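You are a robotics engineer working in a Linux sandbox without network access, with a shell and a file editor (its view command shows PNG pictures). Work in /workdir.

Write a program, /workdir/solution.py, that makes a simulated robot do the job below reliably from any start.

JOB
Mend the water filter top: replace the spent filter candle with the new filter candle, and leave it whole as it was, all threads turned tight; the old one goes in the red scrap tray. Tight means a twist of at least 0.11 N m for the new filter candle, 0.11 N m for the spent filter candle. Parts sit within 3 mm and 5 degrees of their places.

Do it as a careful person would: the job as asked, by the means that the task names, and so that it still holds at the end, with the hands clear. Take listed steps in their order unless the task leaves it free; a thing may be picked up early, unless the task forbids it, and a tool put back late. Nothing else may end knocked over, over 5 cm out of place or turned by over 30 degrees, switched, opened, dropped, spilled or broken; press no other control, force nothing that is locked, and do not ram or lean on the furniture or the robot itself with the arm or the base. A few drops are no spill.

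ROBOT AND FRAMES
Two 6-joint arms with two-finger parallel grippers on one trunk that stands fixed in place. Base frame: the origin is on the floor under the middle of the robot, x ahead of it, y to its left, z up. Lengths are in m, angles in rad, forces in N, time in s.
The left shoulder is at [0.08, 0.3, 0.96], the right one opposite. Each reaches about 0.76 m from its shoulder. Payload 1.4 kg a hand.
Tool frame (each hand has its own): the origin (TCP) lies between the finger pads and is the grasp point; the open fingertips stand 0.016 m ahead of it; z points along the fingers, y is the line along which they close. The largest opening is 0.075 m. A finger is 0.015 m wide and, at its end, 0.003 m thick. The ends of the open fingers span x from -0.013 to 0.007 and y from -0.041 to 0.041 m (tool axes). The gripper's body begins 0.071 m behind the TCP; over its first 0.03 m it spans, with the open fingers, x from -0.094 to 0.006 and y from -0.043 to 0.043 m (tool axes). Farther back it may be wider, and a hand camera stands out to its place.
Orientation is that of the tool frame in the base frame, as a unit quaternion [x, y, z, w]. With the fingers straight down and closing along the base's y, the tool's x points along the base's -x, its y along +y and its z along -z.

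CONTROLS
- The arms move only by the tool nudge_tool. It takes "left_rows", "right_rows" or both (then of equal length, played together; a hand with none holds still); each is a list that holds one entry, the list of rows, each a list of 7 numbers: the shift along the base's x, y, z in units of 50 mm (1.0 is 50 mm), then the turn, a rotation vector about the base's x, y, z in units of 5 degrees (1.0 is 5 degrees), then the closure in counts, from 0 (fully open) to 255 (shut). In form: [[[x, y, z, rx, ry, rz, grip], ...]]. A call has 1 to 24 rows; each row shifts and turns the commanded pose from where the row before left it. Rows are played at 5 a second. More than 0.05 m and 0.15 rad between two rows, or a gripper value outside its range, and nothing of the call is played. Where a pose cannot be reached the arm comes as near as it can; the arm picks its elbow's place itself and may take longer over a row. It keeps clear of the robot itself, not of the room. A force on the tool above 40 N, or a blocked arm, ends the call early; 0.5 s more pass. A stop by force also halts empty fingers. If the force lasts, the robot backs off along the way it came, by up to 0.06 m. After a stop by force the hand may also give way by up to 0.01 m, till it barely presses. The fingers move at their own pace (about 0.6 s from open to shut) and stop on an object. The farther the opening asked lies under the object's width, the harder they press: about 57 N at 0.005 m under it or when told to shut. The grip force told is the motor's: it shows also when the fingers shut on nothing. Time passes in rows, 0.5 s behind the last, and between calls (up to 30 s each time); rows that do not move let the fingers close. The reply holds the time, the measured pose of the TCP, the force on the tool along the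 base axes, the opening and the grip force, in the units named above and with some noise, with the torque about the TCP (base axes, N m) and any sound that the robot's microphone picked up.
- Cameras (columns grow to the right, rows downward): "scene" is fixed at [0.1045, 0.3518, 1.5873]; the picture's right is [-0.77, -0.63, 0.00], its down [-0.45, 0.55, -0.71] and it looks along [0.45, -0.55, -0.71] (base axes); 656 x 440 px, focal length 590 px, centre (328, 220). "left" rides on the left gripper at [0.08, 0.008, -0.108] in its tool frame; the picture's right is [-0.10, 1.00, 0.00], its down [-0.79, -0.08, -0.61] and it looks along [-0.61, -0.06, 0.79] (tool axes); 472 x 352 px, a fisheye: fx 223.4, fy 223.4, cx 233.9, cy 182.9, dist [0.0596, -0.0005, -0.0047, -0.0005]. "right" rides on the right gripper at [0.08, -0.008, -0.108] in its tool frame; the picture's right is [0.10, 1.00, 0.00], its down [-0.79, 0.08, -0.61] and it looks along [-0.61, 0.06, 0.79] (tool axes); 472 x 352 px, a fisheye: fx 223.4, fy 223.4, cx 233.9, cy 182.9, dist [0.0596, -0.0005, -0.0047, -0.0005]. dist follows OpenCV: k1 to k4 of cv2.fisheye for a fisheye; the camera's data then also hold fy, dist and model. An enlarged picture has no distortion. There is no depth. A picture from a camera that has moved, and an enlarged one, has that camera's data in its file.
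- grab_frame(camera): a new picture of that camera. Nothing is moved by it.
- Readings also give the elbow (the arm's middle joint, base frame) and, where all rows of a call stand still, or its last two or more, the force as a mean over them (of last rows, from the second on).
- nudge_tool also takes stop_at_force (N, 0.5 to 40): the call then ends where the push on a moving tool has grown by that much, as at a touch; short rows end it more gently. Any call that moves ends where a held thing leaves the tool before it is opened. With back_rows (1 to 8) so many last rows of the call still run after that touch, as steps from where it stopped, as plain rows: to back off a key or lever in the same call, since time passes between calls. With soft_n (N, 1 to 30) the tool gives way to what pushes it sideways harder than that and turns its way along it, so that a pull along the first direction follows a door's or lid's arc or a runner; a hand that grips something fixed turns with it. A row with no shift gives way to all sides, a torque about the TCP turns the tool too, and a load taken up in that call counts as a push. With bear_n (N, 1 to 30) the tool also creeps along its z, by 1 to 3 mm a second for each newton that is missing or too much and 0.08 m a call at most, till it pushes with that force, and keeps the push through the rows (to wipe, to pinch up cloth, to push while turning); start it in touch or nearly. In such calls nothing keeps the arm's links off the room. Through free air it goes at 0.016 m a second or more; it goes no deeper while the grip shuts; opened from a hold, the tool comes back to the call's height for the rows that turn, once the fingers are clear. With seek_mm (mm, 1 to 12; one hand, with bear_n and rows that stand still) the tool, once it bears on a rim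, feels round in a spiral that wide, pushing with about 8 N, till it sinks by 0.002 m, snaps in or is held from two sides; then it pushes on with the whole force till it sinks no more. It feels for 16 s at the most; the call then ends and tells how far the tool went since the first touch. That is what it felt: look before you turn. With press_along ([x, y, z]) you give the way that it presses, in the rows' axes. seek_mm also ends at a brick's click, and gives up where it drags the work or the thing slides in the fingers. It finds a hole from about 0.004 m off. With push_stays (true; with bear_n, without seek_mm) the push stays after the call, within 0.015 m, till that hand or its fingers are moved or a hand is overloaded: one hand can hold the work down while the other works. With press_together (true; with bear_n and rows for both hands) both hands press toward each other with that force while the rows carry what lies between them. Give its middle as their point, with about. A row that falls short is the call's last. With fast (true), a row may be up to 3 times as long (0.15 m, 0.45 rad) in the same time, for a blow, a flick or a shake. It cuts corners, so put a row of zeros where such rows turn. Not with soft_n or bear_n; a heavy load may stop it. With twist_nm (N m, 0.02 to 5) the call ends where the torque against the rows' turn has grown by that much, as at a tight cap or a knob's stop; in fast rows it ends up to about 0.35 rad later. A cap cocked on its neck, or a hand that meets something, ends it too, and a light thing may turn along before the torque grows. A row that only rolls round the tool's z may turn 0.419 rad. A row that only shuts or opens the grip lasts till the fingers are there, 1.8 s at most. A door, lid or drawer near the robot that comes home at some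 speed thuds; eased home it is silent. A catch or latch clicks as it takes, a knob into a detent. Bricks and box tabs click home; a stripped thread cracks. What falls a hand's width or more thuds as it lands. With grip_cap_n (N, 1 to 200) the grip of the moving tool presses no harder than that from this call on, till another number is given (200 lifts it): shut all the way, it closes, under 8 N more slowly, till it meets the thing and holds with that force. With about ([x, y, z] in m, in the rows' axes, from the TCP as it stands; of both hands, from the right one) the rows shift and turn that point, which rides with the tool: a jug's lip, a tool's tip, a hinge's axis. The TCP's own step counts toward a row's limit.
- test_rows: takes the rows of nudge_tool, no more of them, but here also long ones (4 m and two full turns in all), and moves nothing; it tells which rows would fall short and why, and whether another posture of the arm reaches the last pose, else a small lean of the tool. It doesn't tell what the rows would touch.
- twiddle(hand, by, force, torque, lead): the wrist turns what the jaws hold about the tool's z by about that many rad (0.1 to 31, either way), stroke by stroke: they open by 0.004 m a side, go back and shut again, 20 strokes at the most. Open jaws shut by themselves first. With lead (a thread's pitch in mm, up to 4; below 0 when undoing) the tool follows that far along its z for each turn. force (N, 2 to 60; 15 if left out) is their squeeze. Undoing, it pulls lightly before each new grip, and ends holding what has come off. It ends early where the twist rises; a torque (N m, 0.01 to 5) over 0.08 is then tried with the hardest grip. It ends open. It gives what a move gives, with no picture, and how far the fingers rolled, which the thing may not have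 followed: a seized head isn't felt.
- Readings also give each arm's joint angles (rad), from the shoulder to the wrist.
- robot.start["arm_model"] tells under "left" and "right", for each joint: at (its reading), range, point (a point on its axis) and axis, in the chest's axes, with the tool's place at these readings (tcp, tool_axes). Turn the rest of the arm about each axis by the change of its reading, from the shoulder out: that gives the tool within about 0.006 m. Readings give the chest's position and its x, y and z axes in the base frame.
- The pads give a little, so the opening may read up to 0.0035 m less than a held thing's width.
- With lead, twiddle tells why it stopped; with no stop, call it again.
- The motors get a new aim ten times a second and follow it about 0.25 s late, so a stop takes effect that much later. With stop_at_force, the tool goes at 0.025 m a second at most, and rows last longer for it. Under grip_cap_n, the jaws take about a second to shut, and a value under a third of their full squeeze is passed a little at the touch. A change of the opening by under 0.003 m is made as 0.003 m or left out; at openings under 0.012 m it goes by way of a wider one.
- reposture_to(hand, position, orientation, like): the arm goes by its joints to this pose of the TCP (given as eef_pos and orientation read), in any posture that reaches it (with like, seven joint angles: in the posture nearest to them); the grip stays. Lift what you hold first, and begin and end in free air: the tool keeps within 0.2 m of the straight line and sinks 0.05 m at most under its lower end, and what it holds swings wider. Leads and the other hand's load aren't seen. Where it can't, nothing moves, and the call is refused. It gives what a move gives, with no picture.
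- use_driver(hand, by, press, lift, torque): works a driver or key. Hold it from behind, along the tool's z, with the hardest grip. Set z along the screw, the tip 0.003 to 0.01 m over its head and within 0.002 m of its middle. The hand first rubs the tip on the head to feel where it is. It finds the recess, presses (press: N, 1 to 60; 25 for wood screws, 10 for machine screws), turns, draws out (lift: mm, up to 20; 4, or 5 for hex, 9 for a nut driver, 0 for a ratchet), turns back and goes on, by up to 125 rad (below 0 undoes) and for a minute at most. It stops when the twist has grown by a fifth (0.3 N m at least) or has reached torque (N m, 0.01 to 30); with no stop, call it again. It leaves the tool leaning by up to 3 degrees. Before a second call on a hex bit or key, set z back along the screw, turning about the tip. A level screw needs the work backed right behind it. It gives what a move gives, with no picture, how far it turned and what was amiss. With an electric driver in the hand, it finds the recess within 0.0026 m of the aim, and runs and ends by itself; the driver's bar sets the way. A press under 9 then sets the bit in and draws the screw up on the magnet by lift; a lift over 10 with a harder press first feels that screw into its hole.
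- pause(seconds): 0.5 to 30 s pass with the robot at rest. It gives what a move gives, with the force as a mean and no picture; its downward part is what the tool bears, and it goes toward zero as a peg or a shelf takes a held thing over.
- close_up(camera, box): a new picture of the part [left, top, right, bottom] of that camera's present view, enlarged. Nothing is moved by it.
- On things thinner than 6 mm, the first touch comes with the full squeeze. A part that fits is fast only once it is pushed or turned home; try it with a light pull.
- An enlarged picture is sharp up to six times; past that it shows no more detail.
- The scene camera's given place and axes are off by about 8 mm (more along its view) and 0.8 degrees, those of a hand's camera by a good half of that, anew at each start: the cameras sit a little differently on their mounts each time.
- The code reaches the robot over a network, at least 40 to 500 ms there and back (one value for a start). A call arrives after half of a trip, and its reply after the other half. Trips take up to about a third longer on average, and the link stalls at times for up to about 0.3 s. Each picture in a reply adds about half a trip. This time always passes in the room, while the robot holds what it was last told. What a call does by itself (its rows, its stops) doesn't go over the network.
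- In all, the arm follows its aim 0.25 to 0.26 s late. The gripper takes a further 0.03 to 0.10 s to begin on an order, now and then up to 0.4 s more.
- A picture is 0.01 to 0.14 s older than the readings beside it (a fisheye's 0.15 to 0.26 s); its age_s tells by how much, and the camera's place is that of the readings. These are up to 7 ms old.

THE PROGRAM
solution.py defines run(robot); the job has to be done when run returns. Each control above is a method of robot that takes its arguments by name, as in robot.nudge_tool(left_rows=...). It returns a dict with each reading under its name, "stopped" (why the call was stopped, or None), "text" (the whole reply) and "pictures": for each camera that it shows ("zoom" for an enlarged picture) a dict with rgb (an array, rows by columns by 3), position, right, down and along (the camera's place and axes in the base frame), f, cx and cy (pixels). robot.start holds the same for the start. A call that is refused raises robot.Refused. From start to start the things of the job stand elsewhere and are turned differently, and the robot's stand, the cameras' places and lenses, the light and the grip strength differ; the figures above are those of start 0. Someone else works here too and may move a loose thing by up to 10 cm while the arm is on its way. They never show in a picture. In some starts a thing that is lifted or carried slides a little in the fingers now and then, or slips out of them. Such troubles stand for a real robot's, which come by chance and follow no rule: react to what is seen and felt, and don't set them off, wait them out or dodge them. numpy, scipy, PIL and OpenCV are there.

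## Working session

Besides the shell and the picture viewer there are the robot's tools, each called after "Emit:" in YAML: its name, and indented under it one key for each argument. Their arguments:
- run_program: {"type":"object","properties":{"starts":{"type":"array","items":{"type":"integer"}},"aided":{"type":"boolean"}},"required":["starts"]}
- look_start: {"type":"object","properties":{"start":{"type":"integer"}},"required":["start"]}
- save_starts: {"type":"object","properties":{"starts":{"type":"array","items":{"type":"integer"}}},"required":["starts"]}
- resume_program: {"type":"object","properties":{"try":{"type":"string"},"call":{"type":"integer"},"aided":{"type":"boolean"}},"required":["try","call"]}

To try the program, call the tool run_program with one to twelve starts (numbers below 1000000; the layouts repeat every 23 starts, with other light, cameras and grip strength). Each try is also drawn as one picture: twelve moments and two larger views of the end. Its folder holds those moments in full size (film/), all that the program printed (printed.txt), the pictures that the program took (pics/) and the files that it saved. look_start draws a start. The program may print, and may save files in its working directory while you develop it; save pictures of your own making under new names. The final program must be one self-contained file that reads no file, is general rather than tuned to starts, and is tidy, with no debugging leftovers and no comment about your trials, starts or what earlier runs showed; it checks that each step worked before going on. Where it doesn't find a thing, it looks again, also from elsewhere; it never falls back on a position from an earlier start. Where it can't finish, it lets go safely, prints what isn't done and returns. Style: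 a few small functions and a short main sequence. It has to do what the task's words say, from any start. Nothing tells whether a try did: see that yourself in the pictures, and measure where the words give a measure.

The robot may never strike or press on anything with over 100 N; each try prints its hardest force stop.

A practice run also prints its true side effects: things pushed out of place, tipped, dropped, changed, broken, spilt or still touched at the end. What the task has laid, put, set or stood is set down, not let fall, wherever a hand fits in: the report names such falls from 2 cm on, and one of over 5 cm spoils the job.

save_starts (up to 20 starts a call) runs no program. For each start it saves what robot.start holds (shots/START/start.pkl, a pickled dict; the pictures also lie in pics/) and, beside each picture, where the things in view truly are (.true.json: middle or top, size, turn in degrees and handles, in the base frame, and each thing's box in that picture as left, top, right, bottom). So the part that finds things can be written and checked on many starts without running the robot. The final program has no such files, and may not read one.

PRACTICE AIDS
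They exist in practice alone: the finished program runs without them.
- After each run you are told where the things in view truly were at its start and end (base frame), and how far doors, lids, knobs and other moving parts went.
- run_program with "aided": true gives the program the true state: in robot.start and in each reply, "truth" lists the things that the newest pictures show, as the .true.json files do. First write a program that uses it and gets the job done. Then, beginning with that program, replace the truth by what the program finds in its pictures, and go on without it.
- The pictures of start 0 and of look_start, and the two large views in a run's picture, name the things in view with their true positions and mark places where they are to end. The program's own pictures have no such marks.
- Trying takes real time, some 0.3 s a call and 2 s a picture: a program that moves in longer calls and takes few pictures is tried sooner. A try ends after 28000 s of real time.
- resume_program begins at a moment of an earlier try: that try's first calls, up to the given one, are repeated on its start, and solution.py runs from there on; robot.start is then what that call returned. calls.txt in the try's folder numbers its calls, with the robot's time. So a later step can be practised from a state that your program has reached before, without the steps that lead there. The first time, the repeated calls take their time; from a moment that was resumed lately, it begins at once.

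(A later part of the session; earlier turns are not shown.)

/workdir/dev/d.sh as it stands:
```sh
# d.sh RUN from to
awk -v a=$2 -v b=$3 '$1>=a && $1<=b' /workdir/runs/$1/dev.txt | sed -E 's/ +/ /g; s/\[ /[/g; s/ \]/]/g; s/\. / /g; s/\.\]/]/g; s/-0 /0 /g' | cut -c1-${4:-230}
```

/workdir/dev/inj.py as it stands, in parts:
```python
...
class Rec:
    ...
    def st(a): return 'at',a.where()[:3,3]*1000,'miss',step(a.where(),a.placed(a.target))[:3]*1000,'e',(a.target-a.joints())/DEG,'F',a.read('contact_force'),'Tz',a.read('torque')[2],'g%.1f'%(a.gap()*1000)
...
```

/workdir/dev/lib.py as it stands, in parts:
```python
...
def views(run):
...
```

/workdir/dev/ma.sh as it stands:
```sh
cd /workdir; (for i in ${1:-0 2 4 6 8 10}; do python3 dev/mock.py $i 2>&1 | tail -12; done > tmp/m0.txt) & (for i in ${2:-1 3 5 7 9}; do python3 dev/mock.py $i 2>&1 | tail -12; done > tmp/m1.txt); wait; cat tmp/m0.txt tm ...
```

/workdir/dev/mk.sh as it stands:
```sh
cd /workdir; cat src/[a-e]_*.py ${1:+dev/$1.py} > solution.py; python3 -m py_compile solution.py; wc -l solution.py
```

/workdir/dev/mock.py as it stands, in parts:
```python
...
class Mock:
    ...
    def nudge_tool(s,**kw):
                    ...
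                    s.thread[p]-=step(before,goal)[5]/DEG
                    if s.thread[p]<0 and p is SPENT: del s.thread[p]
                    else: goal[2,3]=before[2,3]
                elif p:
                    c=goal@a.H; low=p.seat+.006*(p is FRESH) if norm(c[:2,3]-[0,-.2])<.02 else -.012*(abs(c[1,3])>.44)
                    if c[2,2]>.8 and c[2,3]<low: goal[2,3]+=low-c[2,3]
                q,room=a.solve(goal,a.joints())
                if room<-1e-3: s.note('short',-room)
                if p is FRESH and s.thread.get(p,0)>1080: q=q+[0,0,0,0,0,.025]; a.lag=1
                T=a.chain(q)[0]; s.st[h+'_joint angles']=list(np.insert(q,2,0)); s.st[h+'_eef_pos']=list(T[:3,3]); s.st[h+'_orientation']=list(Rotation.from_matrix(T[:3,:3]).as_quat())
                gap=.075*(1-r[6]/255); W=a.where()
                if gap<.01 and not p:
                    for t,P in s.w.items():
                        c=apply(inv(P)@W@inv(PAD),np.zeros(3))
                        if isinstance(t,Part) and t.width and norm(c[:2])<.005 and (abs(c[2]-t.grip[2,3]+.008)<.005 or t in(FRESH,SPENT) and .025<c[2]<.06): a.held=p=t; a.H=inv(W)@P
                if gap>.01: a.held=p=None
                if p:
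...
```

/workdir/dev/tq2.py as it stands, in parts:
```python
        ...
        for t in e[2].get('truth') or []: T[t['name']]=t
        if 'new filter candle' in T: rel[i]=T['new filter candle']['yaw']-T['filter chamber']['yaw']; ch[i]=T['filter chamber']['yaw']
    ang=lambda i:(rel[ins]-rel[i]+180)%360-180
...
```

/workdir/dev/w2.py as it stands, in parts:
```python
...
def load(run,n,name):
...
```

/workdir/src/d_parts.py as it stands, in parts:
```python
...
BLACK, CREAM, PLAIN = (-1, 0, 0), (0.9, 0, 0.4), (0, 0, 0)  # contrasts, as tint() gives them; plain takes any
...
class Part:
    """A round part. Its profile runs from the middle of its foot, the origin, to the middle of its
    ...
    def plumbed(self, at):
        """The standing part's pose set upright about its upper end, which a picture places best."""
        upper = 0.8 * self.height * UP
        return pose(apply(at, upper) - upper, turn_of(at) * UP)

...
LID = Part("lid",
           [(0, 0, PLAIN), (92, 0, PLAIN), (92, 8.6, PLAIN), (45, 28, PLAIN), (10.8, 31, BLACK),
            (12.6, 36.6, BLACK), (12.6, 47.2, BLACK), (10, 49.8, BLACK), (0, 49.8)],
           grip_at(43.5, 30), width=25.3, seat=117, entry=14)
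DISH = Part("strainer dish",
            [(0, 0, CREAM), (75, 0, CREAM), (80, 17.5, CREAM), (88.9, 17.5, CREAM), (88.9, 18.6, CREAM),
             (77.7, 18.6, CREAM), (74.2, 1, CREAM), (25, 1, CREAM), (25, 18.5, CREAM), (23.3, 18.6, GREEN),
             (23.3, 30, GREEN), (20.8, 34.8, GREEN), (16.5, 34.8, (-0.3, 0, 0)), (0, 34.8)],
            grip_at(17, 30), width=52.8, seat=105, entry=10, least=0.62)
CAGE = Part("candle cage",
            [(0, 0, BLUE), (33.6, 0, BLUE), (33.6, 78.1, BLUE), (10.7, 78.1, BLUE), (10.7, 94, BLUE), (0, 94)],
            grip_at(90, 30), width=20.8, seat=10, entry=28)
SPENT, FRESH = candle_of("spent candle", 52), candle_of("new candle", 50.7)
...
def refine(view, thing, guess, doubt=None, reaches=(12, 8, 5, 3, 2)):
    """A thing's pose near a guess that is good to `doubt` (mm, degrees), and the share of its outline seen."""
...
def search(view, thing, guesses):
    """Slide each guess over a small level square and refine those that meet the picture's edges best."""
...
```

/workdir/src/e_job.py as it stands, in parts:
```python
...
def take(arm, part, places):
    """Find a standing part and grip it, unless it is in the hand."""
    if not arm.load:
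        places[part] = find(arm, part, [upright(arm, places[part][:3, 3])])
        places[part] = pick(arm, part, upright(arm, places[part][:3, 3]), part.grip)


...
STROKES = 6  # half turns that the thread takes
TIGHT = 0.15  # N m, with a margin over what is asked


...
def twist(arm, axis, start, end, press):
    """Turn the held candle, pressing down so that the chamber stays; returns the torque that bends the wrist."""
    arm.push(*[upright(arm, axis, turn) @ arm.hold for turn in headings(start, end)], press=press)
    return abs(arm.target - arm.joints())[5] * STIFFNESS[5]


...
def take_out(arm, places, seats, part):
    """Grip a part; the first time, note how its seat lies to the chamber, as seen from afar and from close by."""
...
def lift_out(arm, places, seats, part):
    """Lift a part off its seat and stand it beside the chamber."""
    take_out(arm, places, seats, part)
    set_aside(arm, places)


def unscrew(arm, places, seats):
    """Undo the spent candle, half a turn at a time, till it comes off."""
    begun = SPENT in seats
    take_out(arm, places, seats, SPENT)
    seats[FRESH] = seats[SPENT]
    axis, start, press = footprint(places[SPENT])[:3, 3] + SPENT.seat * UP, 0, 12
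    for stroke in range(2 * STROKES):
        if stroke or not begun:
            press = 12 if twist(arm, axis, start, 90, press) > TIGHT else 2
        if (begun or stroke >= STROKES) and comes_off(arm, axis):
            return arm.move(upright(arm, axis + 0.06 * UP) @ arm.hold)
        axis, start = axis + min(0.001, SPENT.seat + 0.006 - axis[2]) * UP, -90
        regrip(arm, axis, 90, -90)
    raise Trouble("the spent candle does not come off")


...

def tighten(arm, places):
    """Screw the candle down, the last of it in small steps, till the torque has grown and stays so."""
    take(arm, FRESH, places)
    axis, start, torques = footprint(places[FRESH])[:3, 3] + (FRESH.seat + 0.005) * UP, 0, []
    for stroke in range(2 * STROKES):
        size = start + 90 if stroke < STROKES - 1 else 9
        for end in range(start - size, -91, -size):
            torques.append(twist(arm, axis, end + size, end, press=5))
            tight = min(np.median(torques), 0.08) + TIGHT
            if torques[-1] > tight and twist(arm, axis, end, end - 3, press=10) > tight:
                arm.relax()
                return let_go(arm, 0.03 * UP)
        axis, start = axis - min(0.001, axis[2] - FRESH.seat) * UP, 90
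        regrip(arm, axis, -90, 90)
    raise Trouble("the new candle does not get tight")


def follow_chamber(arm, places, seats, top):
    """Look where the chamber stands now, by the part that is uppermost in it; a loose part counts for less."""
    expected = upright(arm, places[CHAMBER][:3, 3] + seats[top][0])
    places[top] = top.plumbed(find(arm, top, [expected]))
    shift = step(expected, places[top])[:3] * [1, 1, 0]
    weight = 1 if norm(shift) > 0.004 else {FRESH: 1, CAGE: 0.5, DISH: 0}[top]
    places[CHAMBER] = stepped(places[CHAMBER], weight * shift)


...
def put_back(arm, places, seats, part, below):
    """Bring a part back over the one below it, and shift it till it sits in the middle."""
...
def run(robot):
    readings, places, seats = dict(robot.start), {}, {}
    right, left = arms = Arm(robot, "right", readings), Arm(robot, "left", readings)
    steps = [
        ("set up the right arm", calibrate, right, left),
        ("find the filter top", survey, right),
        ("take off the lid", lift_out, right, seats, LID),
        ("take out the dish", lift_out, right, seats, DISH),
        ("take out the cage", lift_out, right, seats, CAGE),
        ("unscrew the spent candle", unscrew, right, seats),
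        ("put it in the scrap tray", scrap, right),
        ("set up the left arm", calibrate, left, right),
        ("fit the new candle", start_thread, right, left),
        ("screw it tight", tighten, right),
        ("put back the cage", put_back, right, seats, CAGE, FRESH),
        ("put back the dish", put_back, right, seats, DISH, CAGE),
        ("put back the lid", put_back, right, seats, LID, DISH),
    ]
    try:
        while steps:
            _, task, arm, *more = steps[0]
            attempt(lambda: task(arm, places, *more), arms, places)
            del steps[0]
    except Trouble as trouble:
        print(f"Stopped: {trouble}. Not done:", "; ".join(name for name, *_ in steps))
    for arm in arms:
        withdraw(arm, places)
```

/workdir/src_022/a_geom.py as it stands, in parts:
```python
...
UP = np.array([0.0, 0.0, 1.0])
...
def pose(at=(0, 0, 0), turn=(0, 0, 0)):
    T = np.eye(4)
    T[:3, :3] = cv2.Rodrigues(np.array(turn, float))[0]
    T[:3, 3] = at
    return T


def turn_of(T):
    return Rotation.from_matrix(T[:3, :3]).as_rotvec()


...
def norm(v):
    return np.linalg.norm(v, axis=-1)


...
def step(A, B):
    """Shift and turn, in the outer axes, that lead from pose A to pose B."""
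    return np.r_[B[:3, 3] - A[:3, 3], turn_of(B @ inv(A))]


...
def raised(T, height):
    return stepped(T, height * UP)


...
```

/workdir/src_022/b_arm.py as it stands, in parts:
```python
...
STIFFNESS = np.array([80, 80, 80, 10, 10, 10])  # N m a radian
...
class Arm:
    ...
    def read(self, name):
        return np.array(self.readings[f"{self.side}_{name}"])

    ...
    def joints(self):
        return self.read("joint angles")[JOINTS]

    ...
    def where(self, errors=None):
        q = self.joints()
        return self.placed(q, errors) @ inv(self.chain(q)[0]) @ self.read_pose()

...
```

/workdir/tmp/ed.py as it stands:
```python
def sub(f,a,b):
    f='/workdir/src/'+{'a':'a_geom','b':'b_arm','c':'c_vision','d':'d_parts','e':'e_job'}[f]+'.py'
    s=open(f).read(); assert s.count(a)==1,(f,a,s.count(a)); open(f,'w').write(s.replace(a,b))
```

View /workdir/tmp/a.png

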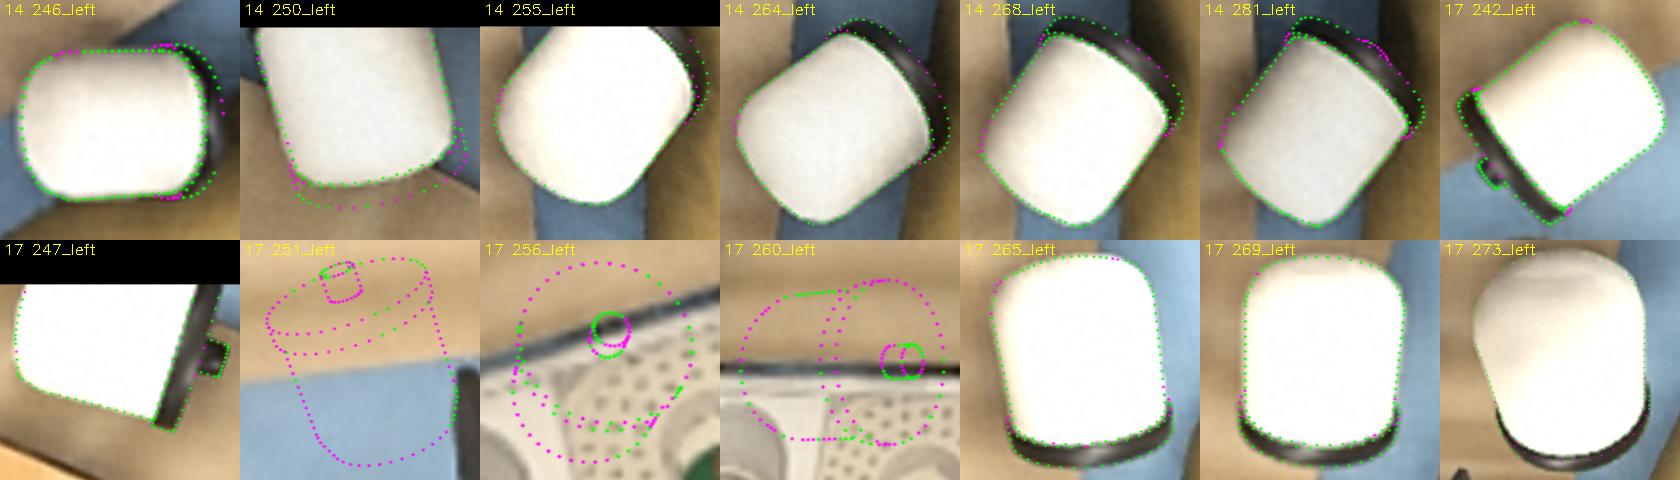

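```bash
cd /workdir && sed -i "s/if 'new filter candle' in T:/if 'new filter candle' in T and 'filter chamber' in T:/" dev/tq2.py && python3 dev/tq2.py 020 021 024
```

```text
020_start138 -39:0.05(-90) -30:0.02(-90) -21:0.09(-90) -12:0.12(-90) -4:0.17(-90) -1:0.21(-90) end -1.0
020_start139 -33:0.01(-89) -24:0.03(-89) -15:0.10(-89) -6:0.19(-89) 0:0.20(-91) 0:0.55(-93) end 0.0
020_start140 -26:0.02(-90) -17:0.05(-90) -10:0.11(-91) -3:0.21(-93) 0:0.27(-97) 1:0.37(-99) end 0.0
020_start141 -20:0.07(-89) -11:0.15(-89) -3:0.22(-90) 0:0.26(-94) 0:0.35(-103) 0:0.43(-105) end 0.0
020_start142 -19:0.05(-90) -12:0.16(-90) -9:0.19(-90) -3:0.17(-91) 0:0.39(-95) 0:0.46(-97) end 0.0
020_start143 -18:0.08(-90) -10:0.12(-90) -7:0.14(-90) -1:0.14(-90) 3:0.31(-93) 4:0.43(-95) end 3.0
020_start144 -28:0.07(-90) -20:0.06(-90) -11:0.09(-90) -3:0.20(-91) 0:0.34(-95) 0:0.39(-98) end 0.0
020_start145 -28:0.04(-89) -19:0.15(-89) -10:0.16(-89) -1:0.21(-89) -1:0.27(-96) 0:0.38(-98) end 0.0
020_start146 -17:0.11(-95) -12:0.15(-98) -4:0.19(-98) -1:0.18(-98) 0:0.33(-102) 0:0.43(-105) end -1.0
020_start147 -35:0.00(-90) -26:0.02(-90) -17:0.11(-90) -9:0.13(-91) -2:0.13(-92) 0:0.28(-92) end 0.0
020_start148 -37:0.03(-89) -28:0.06(-89) -20:0.09(-89) -11:0.18(-89) -2:0.16(-89) 0:0.31(-89) end 0.0
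020_start149 -25:0.05(-91) -17:0.08(-91) -8:0.16(-91) 0:0.17(-92) 1:0.32(-98) 0:0.43(-100) end 0.0
021_start161 -26:0.05(-84) -17:0.13(-84) -11:0.19(-86) -3:0.18(-87) 1:0.31(-90) 1:0.46(-92) end 1.0
021_start162 -29:0.05(-91) -20:0.12(-91) -11:0.07(-91) -2:0.18(-91) 0:0.32(-97) 0:0.39(-99) end 0.0
021_start163 -25:0.08(-89) -17:0.12(-89) -9:0.20(-90) -2:0.17(-92) 0:0.32(-98) -1:0.40(-100) end -1.0
021_start164 -19:0.09(-89) -16:0.10(-89) -10:0.15(-89) -2:0.20(-90) 0:0.26(-96) 0:0.46(-98) end 0.0
021_start165 -35:0.01(-89) -26:0.03(-89) -18:0.08(-89) -8:0.11(-89) 0:0.29(-89) -1:0.37(-92) end -1.0
021_start166 -48:0.03(-89) -39:0.03(-89) -31:0.07(-89) -22:0.06(-89) -13:0.18(-89) -10:0.14(-89) end -10.0
021_start167 -25:0.05(-96) -19:0.08(-98) -14:0.12(-101) -6:0.16(-101) 0:0.38(-101) 0:0.40(-101) end 0.0
021_start168 -24:0.07(-90) -15:0.18(-90) -8:0.14(-91) 0:0.31(-92) 0:0.32(-100) 0:0.44(-102) end 0.0
021_start169 -40:0.05(-88) -31:0.01(-88) -23:0.08(-88) -14:0.14(-88) -6:0.13(-88) -2:0.18(-88) end -2.0
021_start171 -13:0.14(-90) -10:0.16(-90) -4:0.19(-90) -1:0.18(-90) 0:0.29(-96) 0:0.45(-98) end 0.0
021_start172 -28:0.06(-89) -19:0.10(-89) -10:0.22(-89) -3:0.19(-90) -1:0.30(-95) -1:0.41(-97) end -1.0
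024_start35 -16:0.12(-96) -10:0.18(-99) -4:0.17(-101) -1:0.18(-101) 0:0.32(-105) 0:0.33(-108) end 0.0
024_start36 -27:0.03(-90) -19:0.08(-90) -12:0.15(-92) -7:0.13(-95) -1:0.26(-97) 0:0.38(-98) end 0.0
024_start37 -12:0.15(-89) -8:0.18(-89) -4:0.24(-90) -1:0.18(-90) 0:0.24(-96) 0:0.46(-99) end 0.0
024_start38 -17:0.05(-90) -8:0.02(-90) 0:0.07(-90) 7:0.14(-91) 16:0.28(-91) 16:0.38(-93) end 16.0
024_start40 -16:-0.01(-90) -7:0.11(-90) 0:0.09(-92) 8:0.16(-92) 15:0.27(-93) 14:0.38(-96) end 14.0
024_start41 -27:0.03(-89) -18:0.10(-89) -10:0.11(-90) -1:0.16(-90) 2:0.32(-94) 1:0.43(-97) end 1.0
024_start42 -37:0.04(-89) -28:0.04(-89) -19:0.11(-89) -10:0.10(-89) -3:0.24(-90) 0:0.19(-90) end 0.0
024_start43 -14:0.14(-89) -10:0.15(-89) -5:0.20(-89) 0:0.26(-92) 0:0.30(-101) 0:0.47(-103) end 0.0
024_start44 -43:0.06(-90) -34:0.04(-90) -25:0.13(-90) -16:0.13(-90) -8:0.18(-90) -5:0.20(-90) end -5.0
024_start59 178:0.04(-91) -1:-0.01(-91) 178:0.04(-91) -178:0.05(-91) 1:0.07(-91) 4:0.06(-91) end 4.0
024_start60 -24:0.04(-90) -16:0.13(-90) -12:0.16(-90) -7:0.17(-91) 0:0.28(-92) 0:0.46(-94) end 0.0
024_start83 -28:0.03(-90) -20:0.10(-90) -11:0.15(-90) -2:0.21(-90) -1:0.30(-96) -1:0.41(-99) end -1.0
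```

View /workdir/tmp/a.png

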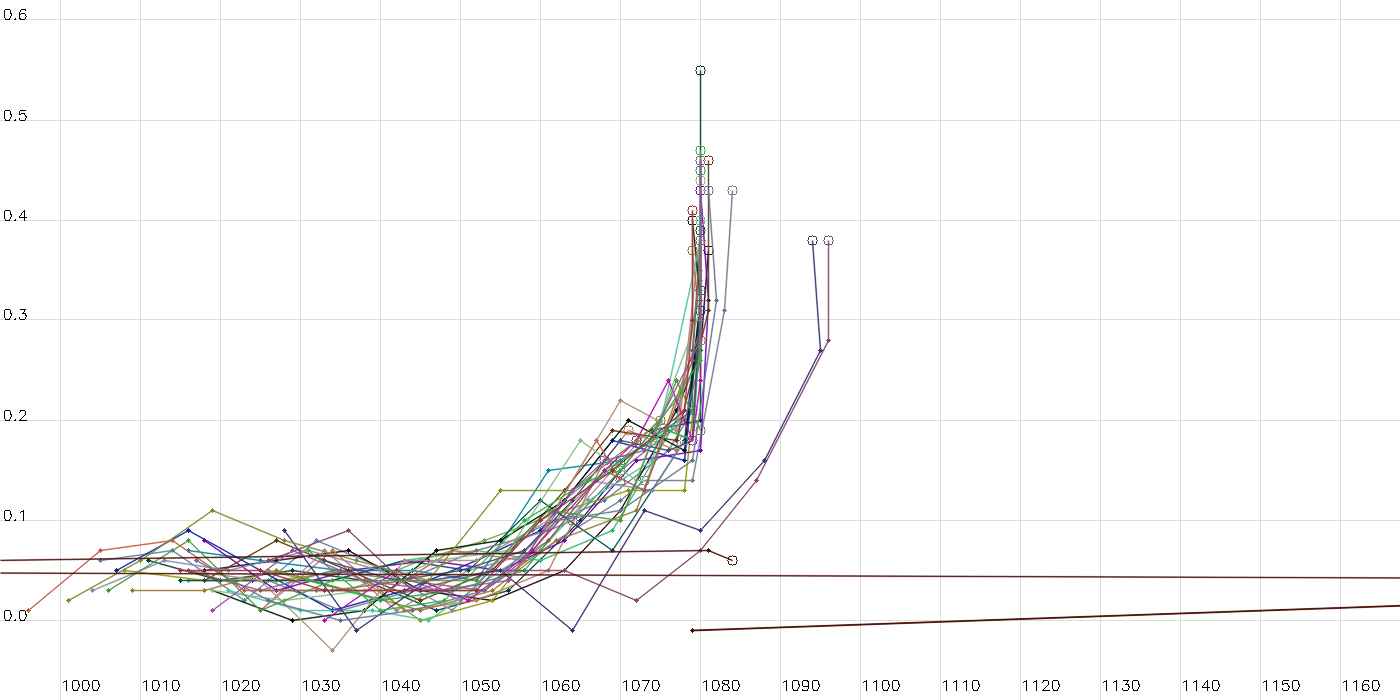

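```bash
cd /workdir && python3 - <<'E'
import re,glob,numpy as np
A=[];U=[]
for d in sorted(glob.glob('/workdir/runs/0[12]*_start*/dev.txt')):
    R=[];V=[]
    for l in open(d):
        m=re.match(r'(\d+) \d+ (\S*)twist PUSH (\d+) at \[(.*?)\] miss \[(.*?)\] e \[(.*?)\] F \[(.*?)\] Tz (\S+)',l)
        if m: (V if 'unscrew' in m[2] else R).append(float(m[8]))
    if len(R)>15: A.append((np.median(R[:-7]),np.max(R[:-7]),np.min(R[:-7]),np.std(R[:-7]),R[-1]))
    if V: U.append((np.min(V),np.max(V)))
A=np.array(A); U=np.array(U); print(len(A)); print('min',A.min(0).round(3),'max',A.max(0).round(3),'mean',A.mean(0).round(3)); print('unscrew',U.min(0),U.max(0))
E
bash dev/d.sh 024_start44 436 475 200; bash dev/d.sh 024_start59 395 420 200
```

```text
85
min [ 0.02   0.05  -0.32   0.016  0.14 ] max [0.055 0.16  0.01  0.104 0.55 ] mean [ 0.037  0.083 -0.016  0.025  0.385]
unscrew [-0.52 -0.04] [-0.03  0.05]
436 807 put_back.follow_chamber.find SEE straine 0.81 [-3.9 -199.5 122.6] tilt [0.3 -0.1] T[-5 -202 115] y-90 t0 T[-4 -201 61] y-90 t0
440 815 put_back.take.find SEE lid 0.89 [-137.6 -554.1 16.2] tilt [1.1 0] T[-137 -550 13] y-159 t0 
444 821 put_back.take.pick SEE lid 0.98 [-137.1 -553.9 18.8] tilt [0.4 0.4] T[-137 -550 13] y-159 t0 
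449 830 put_back.take.pick GRIP at [-140.4 -550.1 42.4] miss [-0.3 0.6 0.9] e [0.1 -0.5 0.5 -0.4 0.1 -0] F [-0.9 1.2 -0.1] Tz -0.04 g25.2 off [0.6 0 -0.9]
450 832 put_back.hover.travel !! stopped in row 8 (right hand): the held thing left the tool; the commanded pose is now the measured one ['heard: thud']
452 836 BACK right stopped in row 8 (right hand): the held thing left the tool; the commanded pose is now the measured one
452 836 BACK left stopped in row 8 (right hand): the held thing left the tool; the commanded pose is now the measured one
456 842 put_back.follow_chamber.find SEE straine 0.83 [-4 -199.6 122.1] tilt [0.4 0] T[-5 -202 115] y-90 t0 T[-4 -201 61] y-90 t0
460 850 put_back.take.find SEE lid 0.97 [-125.6 -570.4 15.8] tilt [1.1 0.9] T[-125 -565 13] y-153 t0 
464 856 put_back.take.pick SEE lid 1.00 [-125.6 -569.7 18.4] tilt [0.4 0.3] T[-125 -565 13] y-153 t0 
467 862 put_back.take.pick GRIP at [-128.1 -566 43.2] miss [-1.1 0.8 -0.2] e [-0.1 -0.2 0.1 0.2 0.1 -0.1] F [-0.3 1.7 0] Tz 0.01 g25.1 off [1.3 0 0.2]
472 871 put_back.hover.check_hold.clearest SEE lid 0.72 [-3.1 -200.2 184.4] tilt [-0.5 0.7] T[-5 -202 180] y-84 t1 T[-4 -201 61] y-90 t0
472 871 put_back.hover.check_hold.clearest SEE lid 0.74 [-3 -200.2 184.4] tilt [-0.5 0.7] T[-5 -202 180] y-84 t1 T[-4 -201 61] y-90 t0
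472 871 put_back.hover.check_hold.clearest SEE lid 0.74 [-2.8 -200.2 184.3] tilt [-0.4 0.6] T[-5 -202 180] y-84 t1 T[-4 -201 61] y-90 t0
475 877 put_back.seat_part.insert PUSH at [-7.6 -201.2 170.3] miss [0.3 0 0.8] e [0.1 0 -0.3 0.3 0.2 0.2] F [0.5 -0.1 -0.1] Tz -0.06 g25.1
475 877 put_back.seat_part INS True [-3.3 -199.5 121] goal [-3 -199.6 120.3] T[-5 -201 142] y-83 t0 T[-4 -201 61] y-90 t0 F [0.5 -0.1 -0.1]
398 633 put_back.take.pick SEE straine 0.73 [-107.7 -349.6 19.5] tilt [-0.3 0.2] T[-111 -349 10] y-120 t0 
401 637 put_back.take.pick GRIP at [-112 -349.9 24.7] miss [-0.9 2.4 0.3] e [0.5 -0.3 0.3 0.2 -0.1 -0.3] F [0.4 0.9 0.2] Tz 0.02 g52.5 off [1.8 0 -0.3]
402 640 put_back.hover.travel !! stopped in row 6 (right hand): the held thing left the tool; the commanded pose is now the measured one []
404 643 BACK right stopped in row 6 (right hand): the held thing left the tool; the commanded pose is now the measured one
404 643 BACK left stopped in row 6 (right hand): the held thing left the tool; the commanded pose is now the measured one
408 647 put_back.follow_chamber.find SEE candle 0.90 [0.5 -196.8 57.8] tilt [-0.3 0.1] T[1 -200 57] y-90 t0 T[0 -199 61] y-91 t0
412 652 put_back.take.find SEE straine 0.83 [-114.6 -346.1 18] tilt [0.5 0.5] T[-117 -344 10] y-124 t0 
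415 657 put_back.take.pick.travel MOVE short [1.4 -2.2 1.6] [-0.6 -0.2 0] room 0.36 at [-121.5 -342 61.9] miss [1.4 -2.2 1.6] e [-0.1 -0.1 -0.3 -0.1 0.3 -0.4] F [-1.1 -1.3 0.5] Tz -0.01 g66.1
417 658 put_back.take.pick SEE straine 0.72 [-114.4 -344.6 20.1] tilt [-0.2 0] T[-117 -344 10] y-124 t0 
419 662 put_back.take.pick GRIP at [-119.2 -342.6 25.7] miss [-0.4 0.2 -0.1] e [-0.2 -0.1 0.3 -0.3 -0.1 0.2] F [-0.7 0.1 1.3] Tz -0.03 g51.8 off [0.5 0 0.1]
```

```bash
cd /workdir && python3 - <<'E'
exec(open('/workdir/tmp/ed.py').read())
sub('e','''TIGHT = 0.15  # N m, with a margin over what is asked
''','''TIGHT = 0.2  # N m over the friction: well past what is asked, where the candle has met its seat
''')
sub('e','''returns the torque that bends the wrist."""''','''returns the torque at the end."""''')
sub('e','''    return abs(arm.target - arm.joints())[5] * STIFFNESS[5]
''','''    return abs(arm.read("torque")[2])
''')
sub('e','''def tighten(arm, places):
    """Screw the candle down, the last of it in small steps, till the torque has grown and stays so."""
''','''def tighten(arm, places, strokes):
    """Screw the candle down, the last of it in small steps, till the torque has grown and stays so.

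    `strokes` counts the half turns, also across attempts.
    """
''')
sub('e','''    for stroke in range(2 * STROKES):
        size = start + 90 if stroke < STROKES - 1 else 9
        for end in range(start - size, -91, -size):
            torques.append(twist(arm, axis, end + size, end, press=5))
            tight = min(np.median(torques), 0.08) + TIGHT
            if torques[-1] > tight and twist(arm, axis, end, end - 3, press=10) > tight:
''','''    for stroke in strokes:
        size, press = (start + 90, 5) if stroke < STROKES - 1 else (6, 10)
        for end in range(start - size, -91, -size):
            torques.append(twist(arm, axis, end + size, end, press))
            tight = min(np.median(torques), 0.08) + TIGHT
            if torques[-1] > tight and twist(arm, axis, end, end - 2, press=10) > tight:
''')
sub('e','''("screw it tight", tighten, right),''','''("screw it tight", tighten, right, iter(range(2 * STROKES))),''')
s=open('/workdir/dev/mock.py').read()
s=s.replace("if p is FRESH and s.thread.get(p,0)>1080: q=q+[0,0,0,0,0,.025]; a.lag=1","s.st[h+'_torque']=[0,0,.04+.35*(p is FRESH and s.thread.get(p,0)>1080)]")
open('/workdir/dev/mock.py','w').write(s)
E
grep -n "STIFFNESS" src/*.py; bash dev/ma.sh "0" "12" && cat dev/sum.py && bash dev/mk.sh rec2
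```

```text
src/b_arm.py:6:STIFFNESS = np.array([80, 80, 80, 10, 10, 10])  # N m a radian
src/b_arm.py:130:                lead = self.sag + self.way * self.friction - press * self.chain(self.target)[1][2] / STIFFNESS
== 0 time 667 calls 309 pics 64 {'new c': [-0.0, -200.0, 21.0], 'lid': [0.0, -200.0, 119.0], 'strai': [0.0, -200.0, 107.0], 'candl': [0.0, -200.0, 12.0], 'spent': [-10.0, -25.0, 5.0]}
{'calibrate': 47, 'survey': 15, 'lift_out': 74, 'unscrew': 136, 'scrap': 22, 'start_thread': 125, 'tighten': 145, 'put_back': 98, 'withdraw': 5}
== 12 time 614 calls 285 pics 56 {'new c': [-0.0, -200.0, 21.0], 'lid': [0.0, -200.0, 119.0], 'strai': [0.0, -200.0, 107.0], 'candl': [0.0, -200.0, 12.0], 'spent': [5.0, 70.0, 5.0]}
    scrap.stand_in_tray.line_up unseen scrap tray 0.537
import re,sys,glob,pickle,numpy as np
# one line a try: true end offsets, tightening torques, counts
for d in sorted(glob.glob('/workdir/runs/%s_start*'%sys.argv[1])):
    T={}
    for n,kw,rep,t in pickle.load(open(d+'/log.pkl','rb')):
        for x in rep.get('truth') or []: T[x['name']]=x
    L=open(d+'/dev.txt').read().split('\n'); c=np.array(T['filter chamber']['centre'])
    off=' '.join('%s%s'%(k.split()[-1][:4],((np.array(T[k]['centre'])-c)*1000).round().astype(int)[:2]) for k in('candle cage','strainer dish','chamber lid')).replace('[ ','[').replace('  ',' ')
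    tq=[float(re.search(r' e \[(.*?)\]',l).group(1).split()[5]) for l in L if 'tighten.twist PUSH' in l]
    cnt=lambda p:sum(bool(re.search(p,l)) for l in L)
    print(d[-2:],off,'rel',int(T['new filter candle']['yaw']-T['filter chamber']['yaw'])%360,'z',round(T['new filter candle']['centre'][2]*1000-747),'tq',len(tq),tq[-3:],'thr',cnt('start_thread INS'),'off',cnt('unscrew OFF'),
      'fetch',cnt(r'fetch\S* GRIP'),'rounds',[cnt(r'put_back.find SEE '+k) for k in('candle','straine','lid')],'back',cnt('BACK right'))
1276 solution.py
```

```bash
cd /workdir && cat > dev/off.py <<'E'
import re,sys,glob,pickle,numpy as np
O=[];E={}
for d in sorted(sum([glob.glob('/workdir/runs/%s_start*'%r) for r in sys.argv[1:]],[])):
    T={}
    for n,kw,rep,t in pickle.load(open(d+'/log.pkl','rb')):
        for x in rep.get('truth') or []: T[x['name']]=x
    c=np.array(T['filter chamber']['centre'])
    o=[(np.array(T[k]['centre'])-c)[:2]*1000 for k in('candle cage','strainer dish','chamber lid')]
    if abs(np.array(o)).max()<10: O.append(o)
    seen={}
    for l in open(d+'/dev.txt'):
        m=re.match(r'\d+ \d+ (\S+) SEE (.{3}).*? (\d\.\d\d) \[(.*?)\] tilt \[(.*?)\] T\[(.*?)\]',l)
        if m and m[1].endswith('find') and re.match(r'(lift_out.take_out.find|unscrew.take_out.find|put_back.find|put_back.follow_chamber.find)$',m[1]):
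            p=np.array(m[4].split(),float); t=np.array(m[5].split(),float); H={'lid':49.8,'str':34.8,'can':94,'new':69,'spe':69}[m[2]]
            seen.setdefault((m[1].split('.')[0]+'.'+m[1].split('.')[1],m[2]),[]).append(np.r_[p[:2]+.3*H*np.radians(t)-np.array(m[6].split(),float)[:2],t])
    ref=seen[('lift_out.take_out','lid')][0]
    for k,v in seen.items(): E.setdefault(k,[]).append(np.mean(v,0)-np.r_[ref[:2],0,0])
O=np.array(O); np.set_printoptions(precision=2,suppress=True)
print(len(O),'mean',O.mean(0).tolist(),'\nstd',O.std(0).round(2).tolist(),'\nmax',np.linalg.norm(O,axis=2).max(0),'lid-dish',np.linalg.norm(O[:,2]-O[:,1],axis=1).max())
for k,v in E.items(): print(k,len(v),np.mean(v,0),np.std(v,0))
E
python3 dev/off.py 021 024
```

```text
23 mean [[0.2608695652173915, -0.39130434782608725], [-0.9565217391304354, -0.17391304347826103], [-0.2608695652173915, -0.43478260869565255]] 
std [[0.79, 0.71], [0.62, 0.76], [0.79, 0.77]] 
max [2.   2.24 2.24] lid-dish 3.0000000000000027
('lift_out.take_out', 'lid') 24 [ 0.    0.    0.15 -0.13] [0.   0.   0.25 0.25]
('lift_out.take_out', 'str') 24 [ 0.01  0.05 -0.05 -0.07] [0.41 0.28 0.3  0.16]
('lift_out.take_out', 'can') 24 [-1.2   0.04 -1.21 -0.24] [0.66 0.27 0.95 0.21]
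('unscrew.take_out', 'spe') 24 [-0.71  0.13  0.49 -0.06] [1.04 0.38 0.26 0.22]
('put_back.follow_chamber', 'new') 23 [-2.02 -0.15  0.21 -0.07] [0.97 0.49 0.38 0.21]
('put_back.find', 'can') 23 [-1.25  0.03 -1.06 -0.33] [0.68 0.31 1.   0.28]
('put_back.follow_chamber', 'can') 23 [-1.28 -0.03 -1.08 -0.25] [0.63 0.31 0.78 0.24]
('put_back.find', 'str') 23 [-0.03  0.12 -0.03 -0.04] [0.45 0.38 0.26 0.26]
('put_back.follow_chamber', 'str') 23 [ 0.05  0.09 -0.12 -0.03] [0.5  0.41 0.32 0.33]
('put_back.find', 'lid') 23 [-0.25  0.02  0.11 -0.09] [0.41 0.29 0.21 0.26]
```

```bash
cd /workdir && cat > dev/o7.py <<'E'
exec(open('/workdir/dev/lib.py').read())
def cand(r,top=69.1,d=0):
    k=r-26.4; t=top-69.1
    return Part('x',[(0,0,BLACK),(5.8,0,BLACK),(5.8,9.3,BLACK),(28.5,9.3,BLACK),(28.5,16.7,BLACK),(r,16.7,PLAIN),(r,56.5+t,PLAIN),(23.2+k,64+t,PLAIN),(12+k/2,67.9+t,PLAIN),(0,top)],least=.55)
Ms={'%.1f/%.1f'%(r,t):cand(r,t) for r,t in[(26.4,69.1),(25.75,69.1),(25.75,68.5),(25.2,68.5),(26.4,68)]}
R={}
for run in sorted(glob.glob('/workdir/runs/02[14]_start*')):
    V=views(run); F=pickle.load(open(run+'/extra.pkl','rb'))['fits']; ref=None; B=None
    log=pickle.load(open(run+'/log.pkl','rb'))
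    for e in log:
        for t in e[2].get('truth') or []:
            if t['name']=='filter work board': B=np.array(t['centre'])-[0,0,.001]
    for i,name,T,s,g,us,tr in F:
        v=V[i]; tag=v.tag.split()[1]
        if not tr or s<.5: continue
        true=np.array(tr['centre'])-B
        if name=='lid' and tag.startswith('lift_out') and tag.endswith('find') and ref is None: ref=LID.plumbed(T)[:3,3]+LID.height/2*UP-true
        if (name,tag) in(('spent candle','unscrew.take_out.find'),('new candle','put_back.follow_chamber.find'),('new candle','tighten.take.find')):
            for k,M in Ms.items():
                T2,s2=refine(v,M,pose(T[:3,3],turn_of(T)*UP),reaches=(5,3,2,2))
                R.setdefault((name[:3],tag[:7],k),[]).append(np.r_[(M.plumbed(T2)[:3,3]+.0346*UP-true-ref)*1000,s2])
for k in sorted(R): print(k,len(R[k]),np.mean(R[k],0).round(2),np.std(R[k],0).round(2))
E
python3 dev/o7.py
```

```text
('new', 'put_bac', '25.2/68.5') 23 [-5.37 -0.72 10.58  0.67] [0.91 0.8  1.37 0.02]
('new', 'put_bac', '25.8/68.5') 23 [-3.96 -0.46  7.25  0.68] [0.78 0.65 0.95 0.03]
('new', 'put_bac', '25.8/69.1') 23 [-3.91 -0.46  6.57  0.68] [0.8  0.65 0.98 0.03]
('new', 'put_bac', '26.4/68.0') 23 [-2.15 -0.18  3.62  0.72] [1.   0.5  0.78 0.04]
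('new', 'put_bac', '26.4/69.1') 23 [-2.23 -0.2   2.65  0.7 ] [1.02 0.51 0.78 0.04]
('new', 'tighten', '25.2/68.5') 23 [-4.96 -0.8  10.8   0.64] [0.86 0.55 1.75 0.04]
('new', 'tighten', '25.8/68.5') 23 [-3.48 -0.54  7.33  0.65] [0.77 0.43 1.52 0.03]
('new', 'tighten', '25.8/69.1') 23 [-3.41 -0.53  6.62  0.65] [0.75 0.43 1.55 0.03]
('new', 'tighten', '26.4/68.0') 23 [-1.76 -0.27  3.83  0.68] [0.96 0.34 1.1  0.05]
('new', 'tighten', '26.4/69.1') 23 [-1.85 -0.28  2.89  0.67] [0.99 0.34 1.12 0.05]
('spe', 'unscrew', '25.2/68.5') 24 [-4.49 -0.4   8.15  0.69] [0.95 0.53 0.91 0.04]
('spe', 'unscrew', '25.8/68.5') 24 [-2.8  -0.16  4.36  0.72] [0.98 0.4  0.99 0.03]
('spe', 'unscrew', '25.8/69.1') 24 [-2.78 -0.16  3.76  0.72] [0.98 0.4  1.01 0.03]
('spe', 'unscrew', '26.4/68.0') 24 [-0.73  0.11  0.37  0.75] [1.03 0.38 1.15 0.04]
('spe', 'unscrew', '26.4/69.1') 24 [-0.73  0.11 -0.69  0.75] [1.06 0.37 1.14 0.04]
```

```bash
cd /workdir && cat > dev/o8.py <<'E'
exec(open('/workdir/dev/lib.py').read())
ALL={t.name:t for t in(LID,DISH,CAGE,SPENT,FRESH)}
R={}
for run in sorted(glob.glob('/workdir/runs/02[014]_start*')):
    ex=pickle.load(open(run+'/extra.pkl','rb')); V={v[0]:v for v in ex['views']}; first={}
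    for i,name,T,s,g,us,tr in ex['fits']:
        tag=V[i][1]
        if not tr or name not in ALL or s<ALL[name].least: continue
        P=ALL[name]; p=P.plumbed(T)[:3,3]; err=p-np.array(tr['centre']); key=name.replace('new','spent')
        if tag in('lift_out.take_out.find','unscrew.take_out.find'): first.setdefault(key,(err,p[2]))
        if tag in('put_back.follow_chamber.find','put_back.find') and key in first:
            d=err-first[key][0]; d[2]=p[2]-first[key][1]; sight=p+.8*P.height*UP-V[i][3][:3,3]
            if abs(d).max()<.008: R.setdefault((name,tag),[]).append(np.r_[d,(d-sight*d[2]/sight[2])[:2]]*1000)
for k in sorted(R): print(k,len(R[k]),np.mean(R[k],0).round(2),np.std(R[k],0).round(2))
E
python3 dev/o8.py
```

```text
('candle cage', 'put_back.find') 35 [-0.06 -0.04  0.05 -0.04 -0.04] [0.54 0.53 0.56 0.54 0.54]
('candle cage', 'put_back.follow_chamber.find') 37 [-0.06 -0.12  0.41  0.14 -0.1 ] [0.49 0.49 0.6  0.62 0.5 ]
('lid', 'put_back.find') 66 [-0.21  0.09 -0.1  -0.27  0.09] [0.46 0.39 0.47 0.51 0.4 ]
('new candle', 'put_back.follow_chamber.find') 35 [-1.07 -0.28  2.97  0.3  -0.04] [0.98 0.53 1.33 0.95 0.41]
('strainer dish', 'put_back.find') 49 [-0.02  0.09 -0.09 -0.08  0.09] [0.51 0.47 0.32 0.58 0.47]
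('strainer dish', 'put_back.follow_chamber.find') 40 [0.07 0.04 0.05 0.08 0.05] [0.53 0.46 0.47 0.67 0.46]
```

```bash
cd /workdir && python3 - <<'E'
exec(open('/workdir/tmp/ed.py').read())
sub('e','''    shift = step(expected, places[top])[:3] * [1, 1, 0]
''','''    shift, sight = step(expected, places[top])[:3], step(arm.where() @ arm.mount, raised(places[top], top.height))[:3]
    shift -= sight * shift[2] / sight[2]  # along the line of sight to the known height
''')
s=open('/workdir/dev/sum.py').read()
s=s.replace("""tq=[float(re.search(r' e \\[(.*?)\\]',l).group(1).split()[5]) for l in L""","""tq=[float(re.search(r' Tz (\\S+)',l).group(1)) for l in L""").replace("'tq',len(tq)","'ch',int(T['filter chamber']['yaw']),'tq',len(tq)")
open('/workdir/dev/sum.py','w').write(s)
E
awk 'length>120' src/*.py; bash dev/ma.sh "3" "14" && bash dev/mk.sh rec2
```

```text
== 3 time 617 calls 287 pics 57 {'new c': [-0.0, -200.0, 21.0], 'lid': [5.0, -200.0, 119.0], 'strai': [5.0, -200.0, 107.0], 'candl': [5.0, -200.0, 12.0], 'spent': [-39.0, 64.0, 5.0]}
== 14 time 670 calls 306 pics 62 {'new c': [-0.0, -200.0, 21.0], 'lid': [4.0, -199.0, 119.0], 'strai': [4.0, -199.0, 107.0], 'candl': [4.0, -199.0, 12.0], 'spent': [-39.0, 154.0, 5.0]}
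    start_thread.hand_over.fetch.pick_lying.pick.close_on basket 0.001
    start_thread.hand_over.fetch.lay_down basket 0.002
1277 solution.py
```

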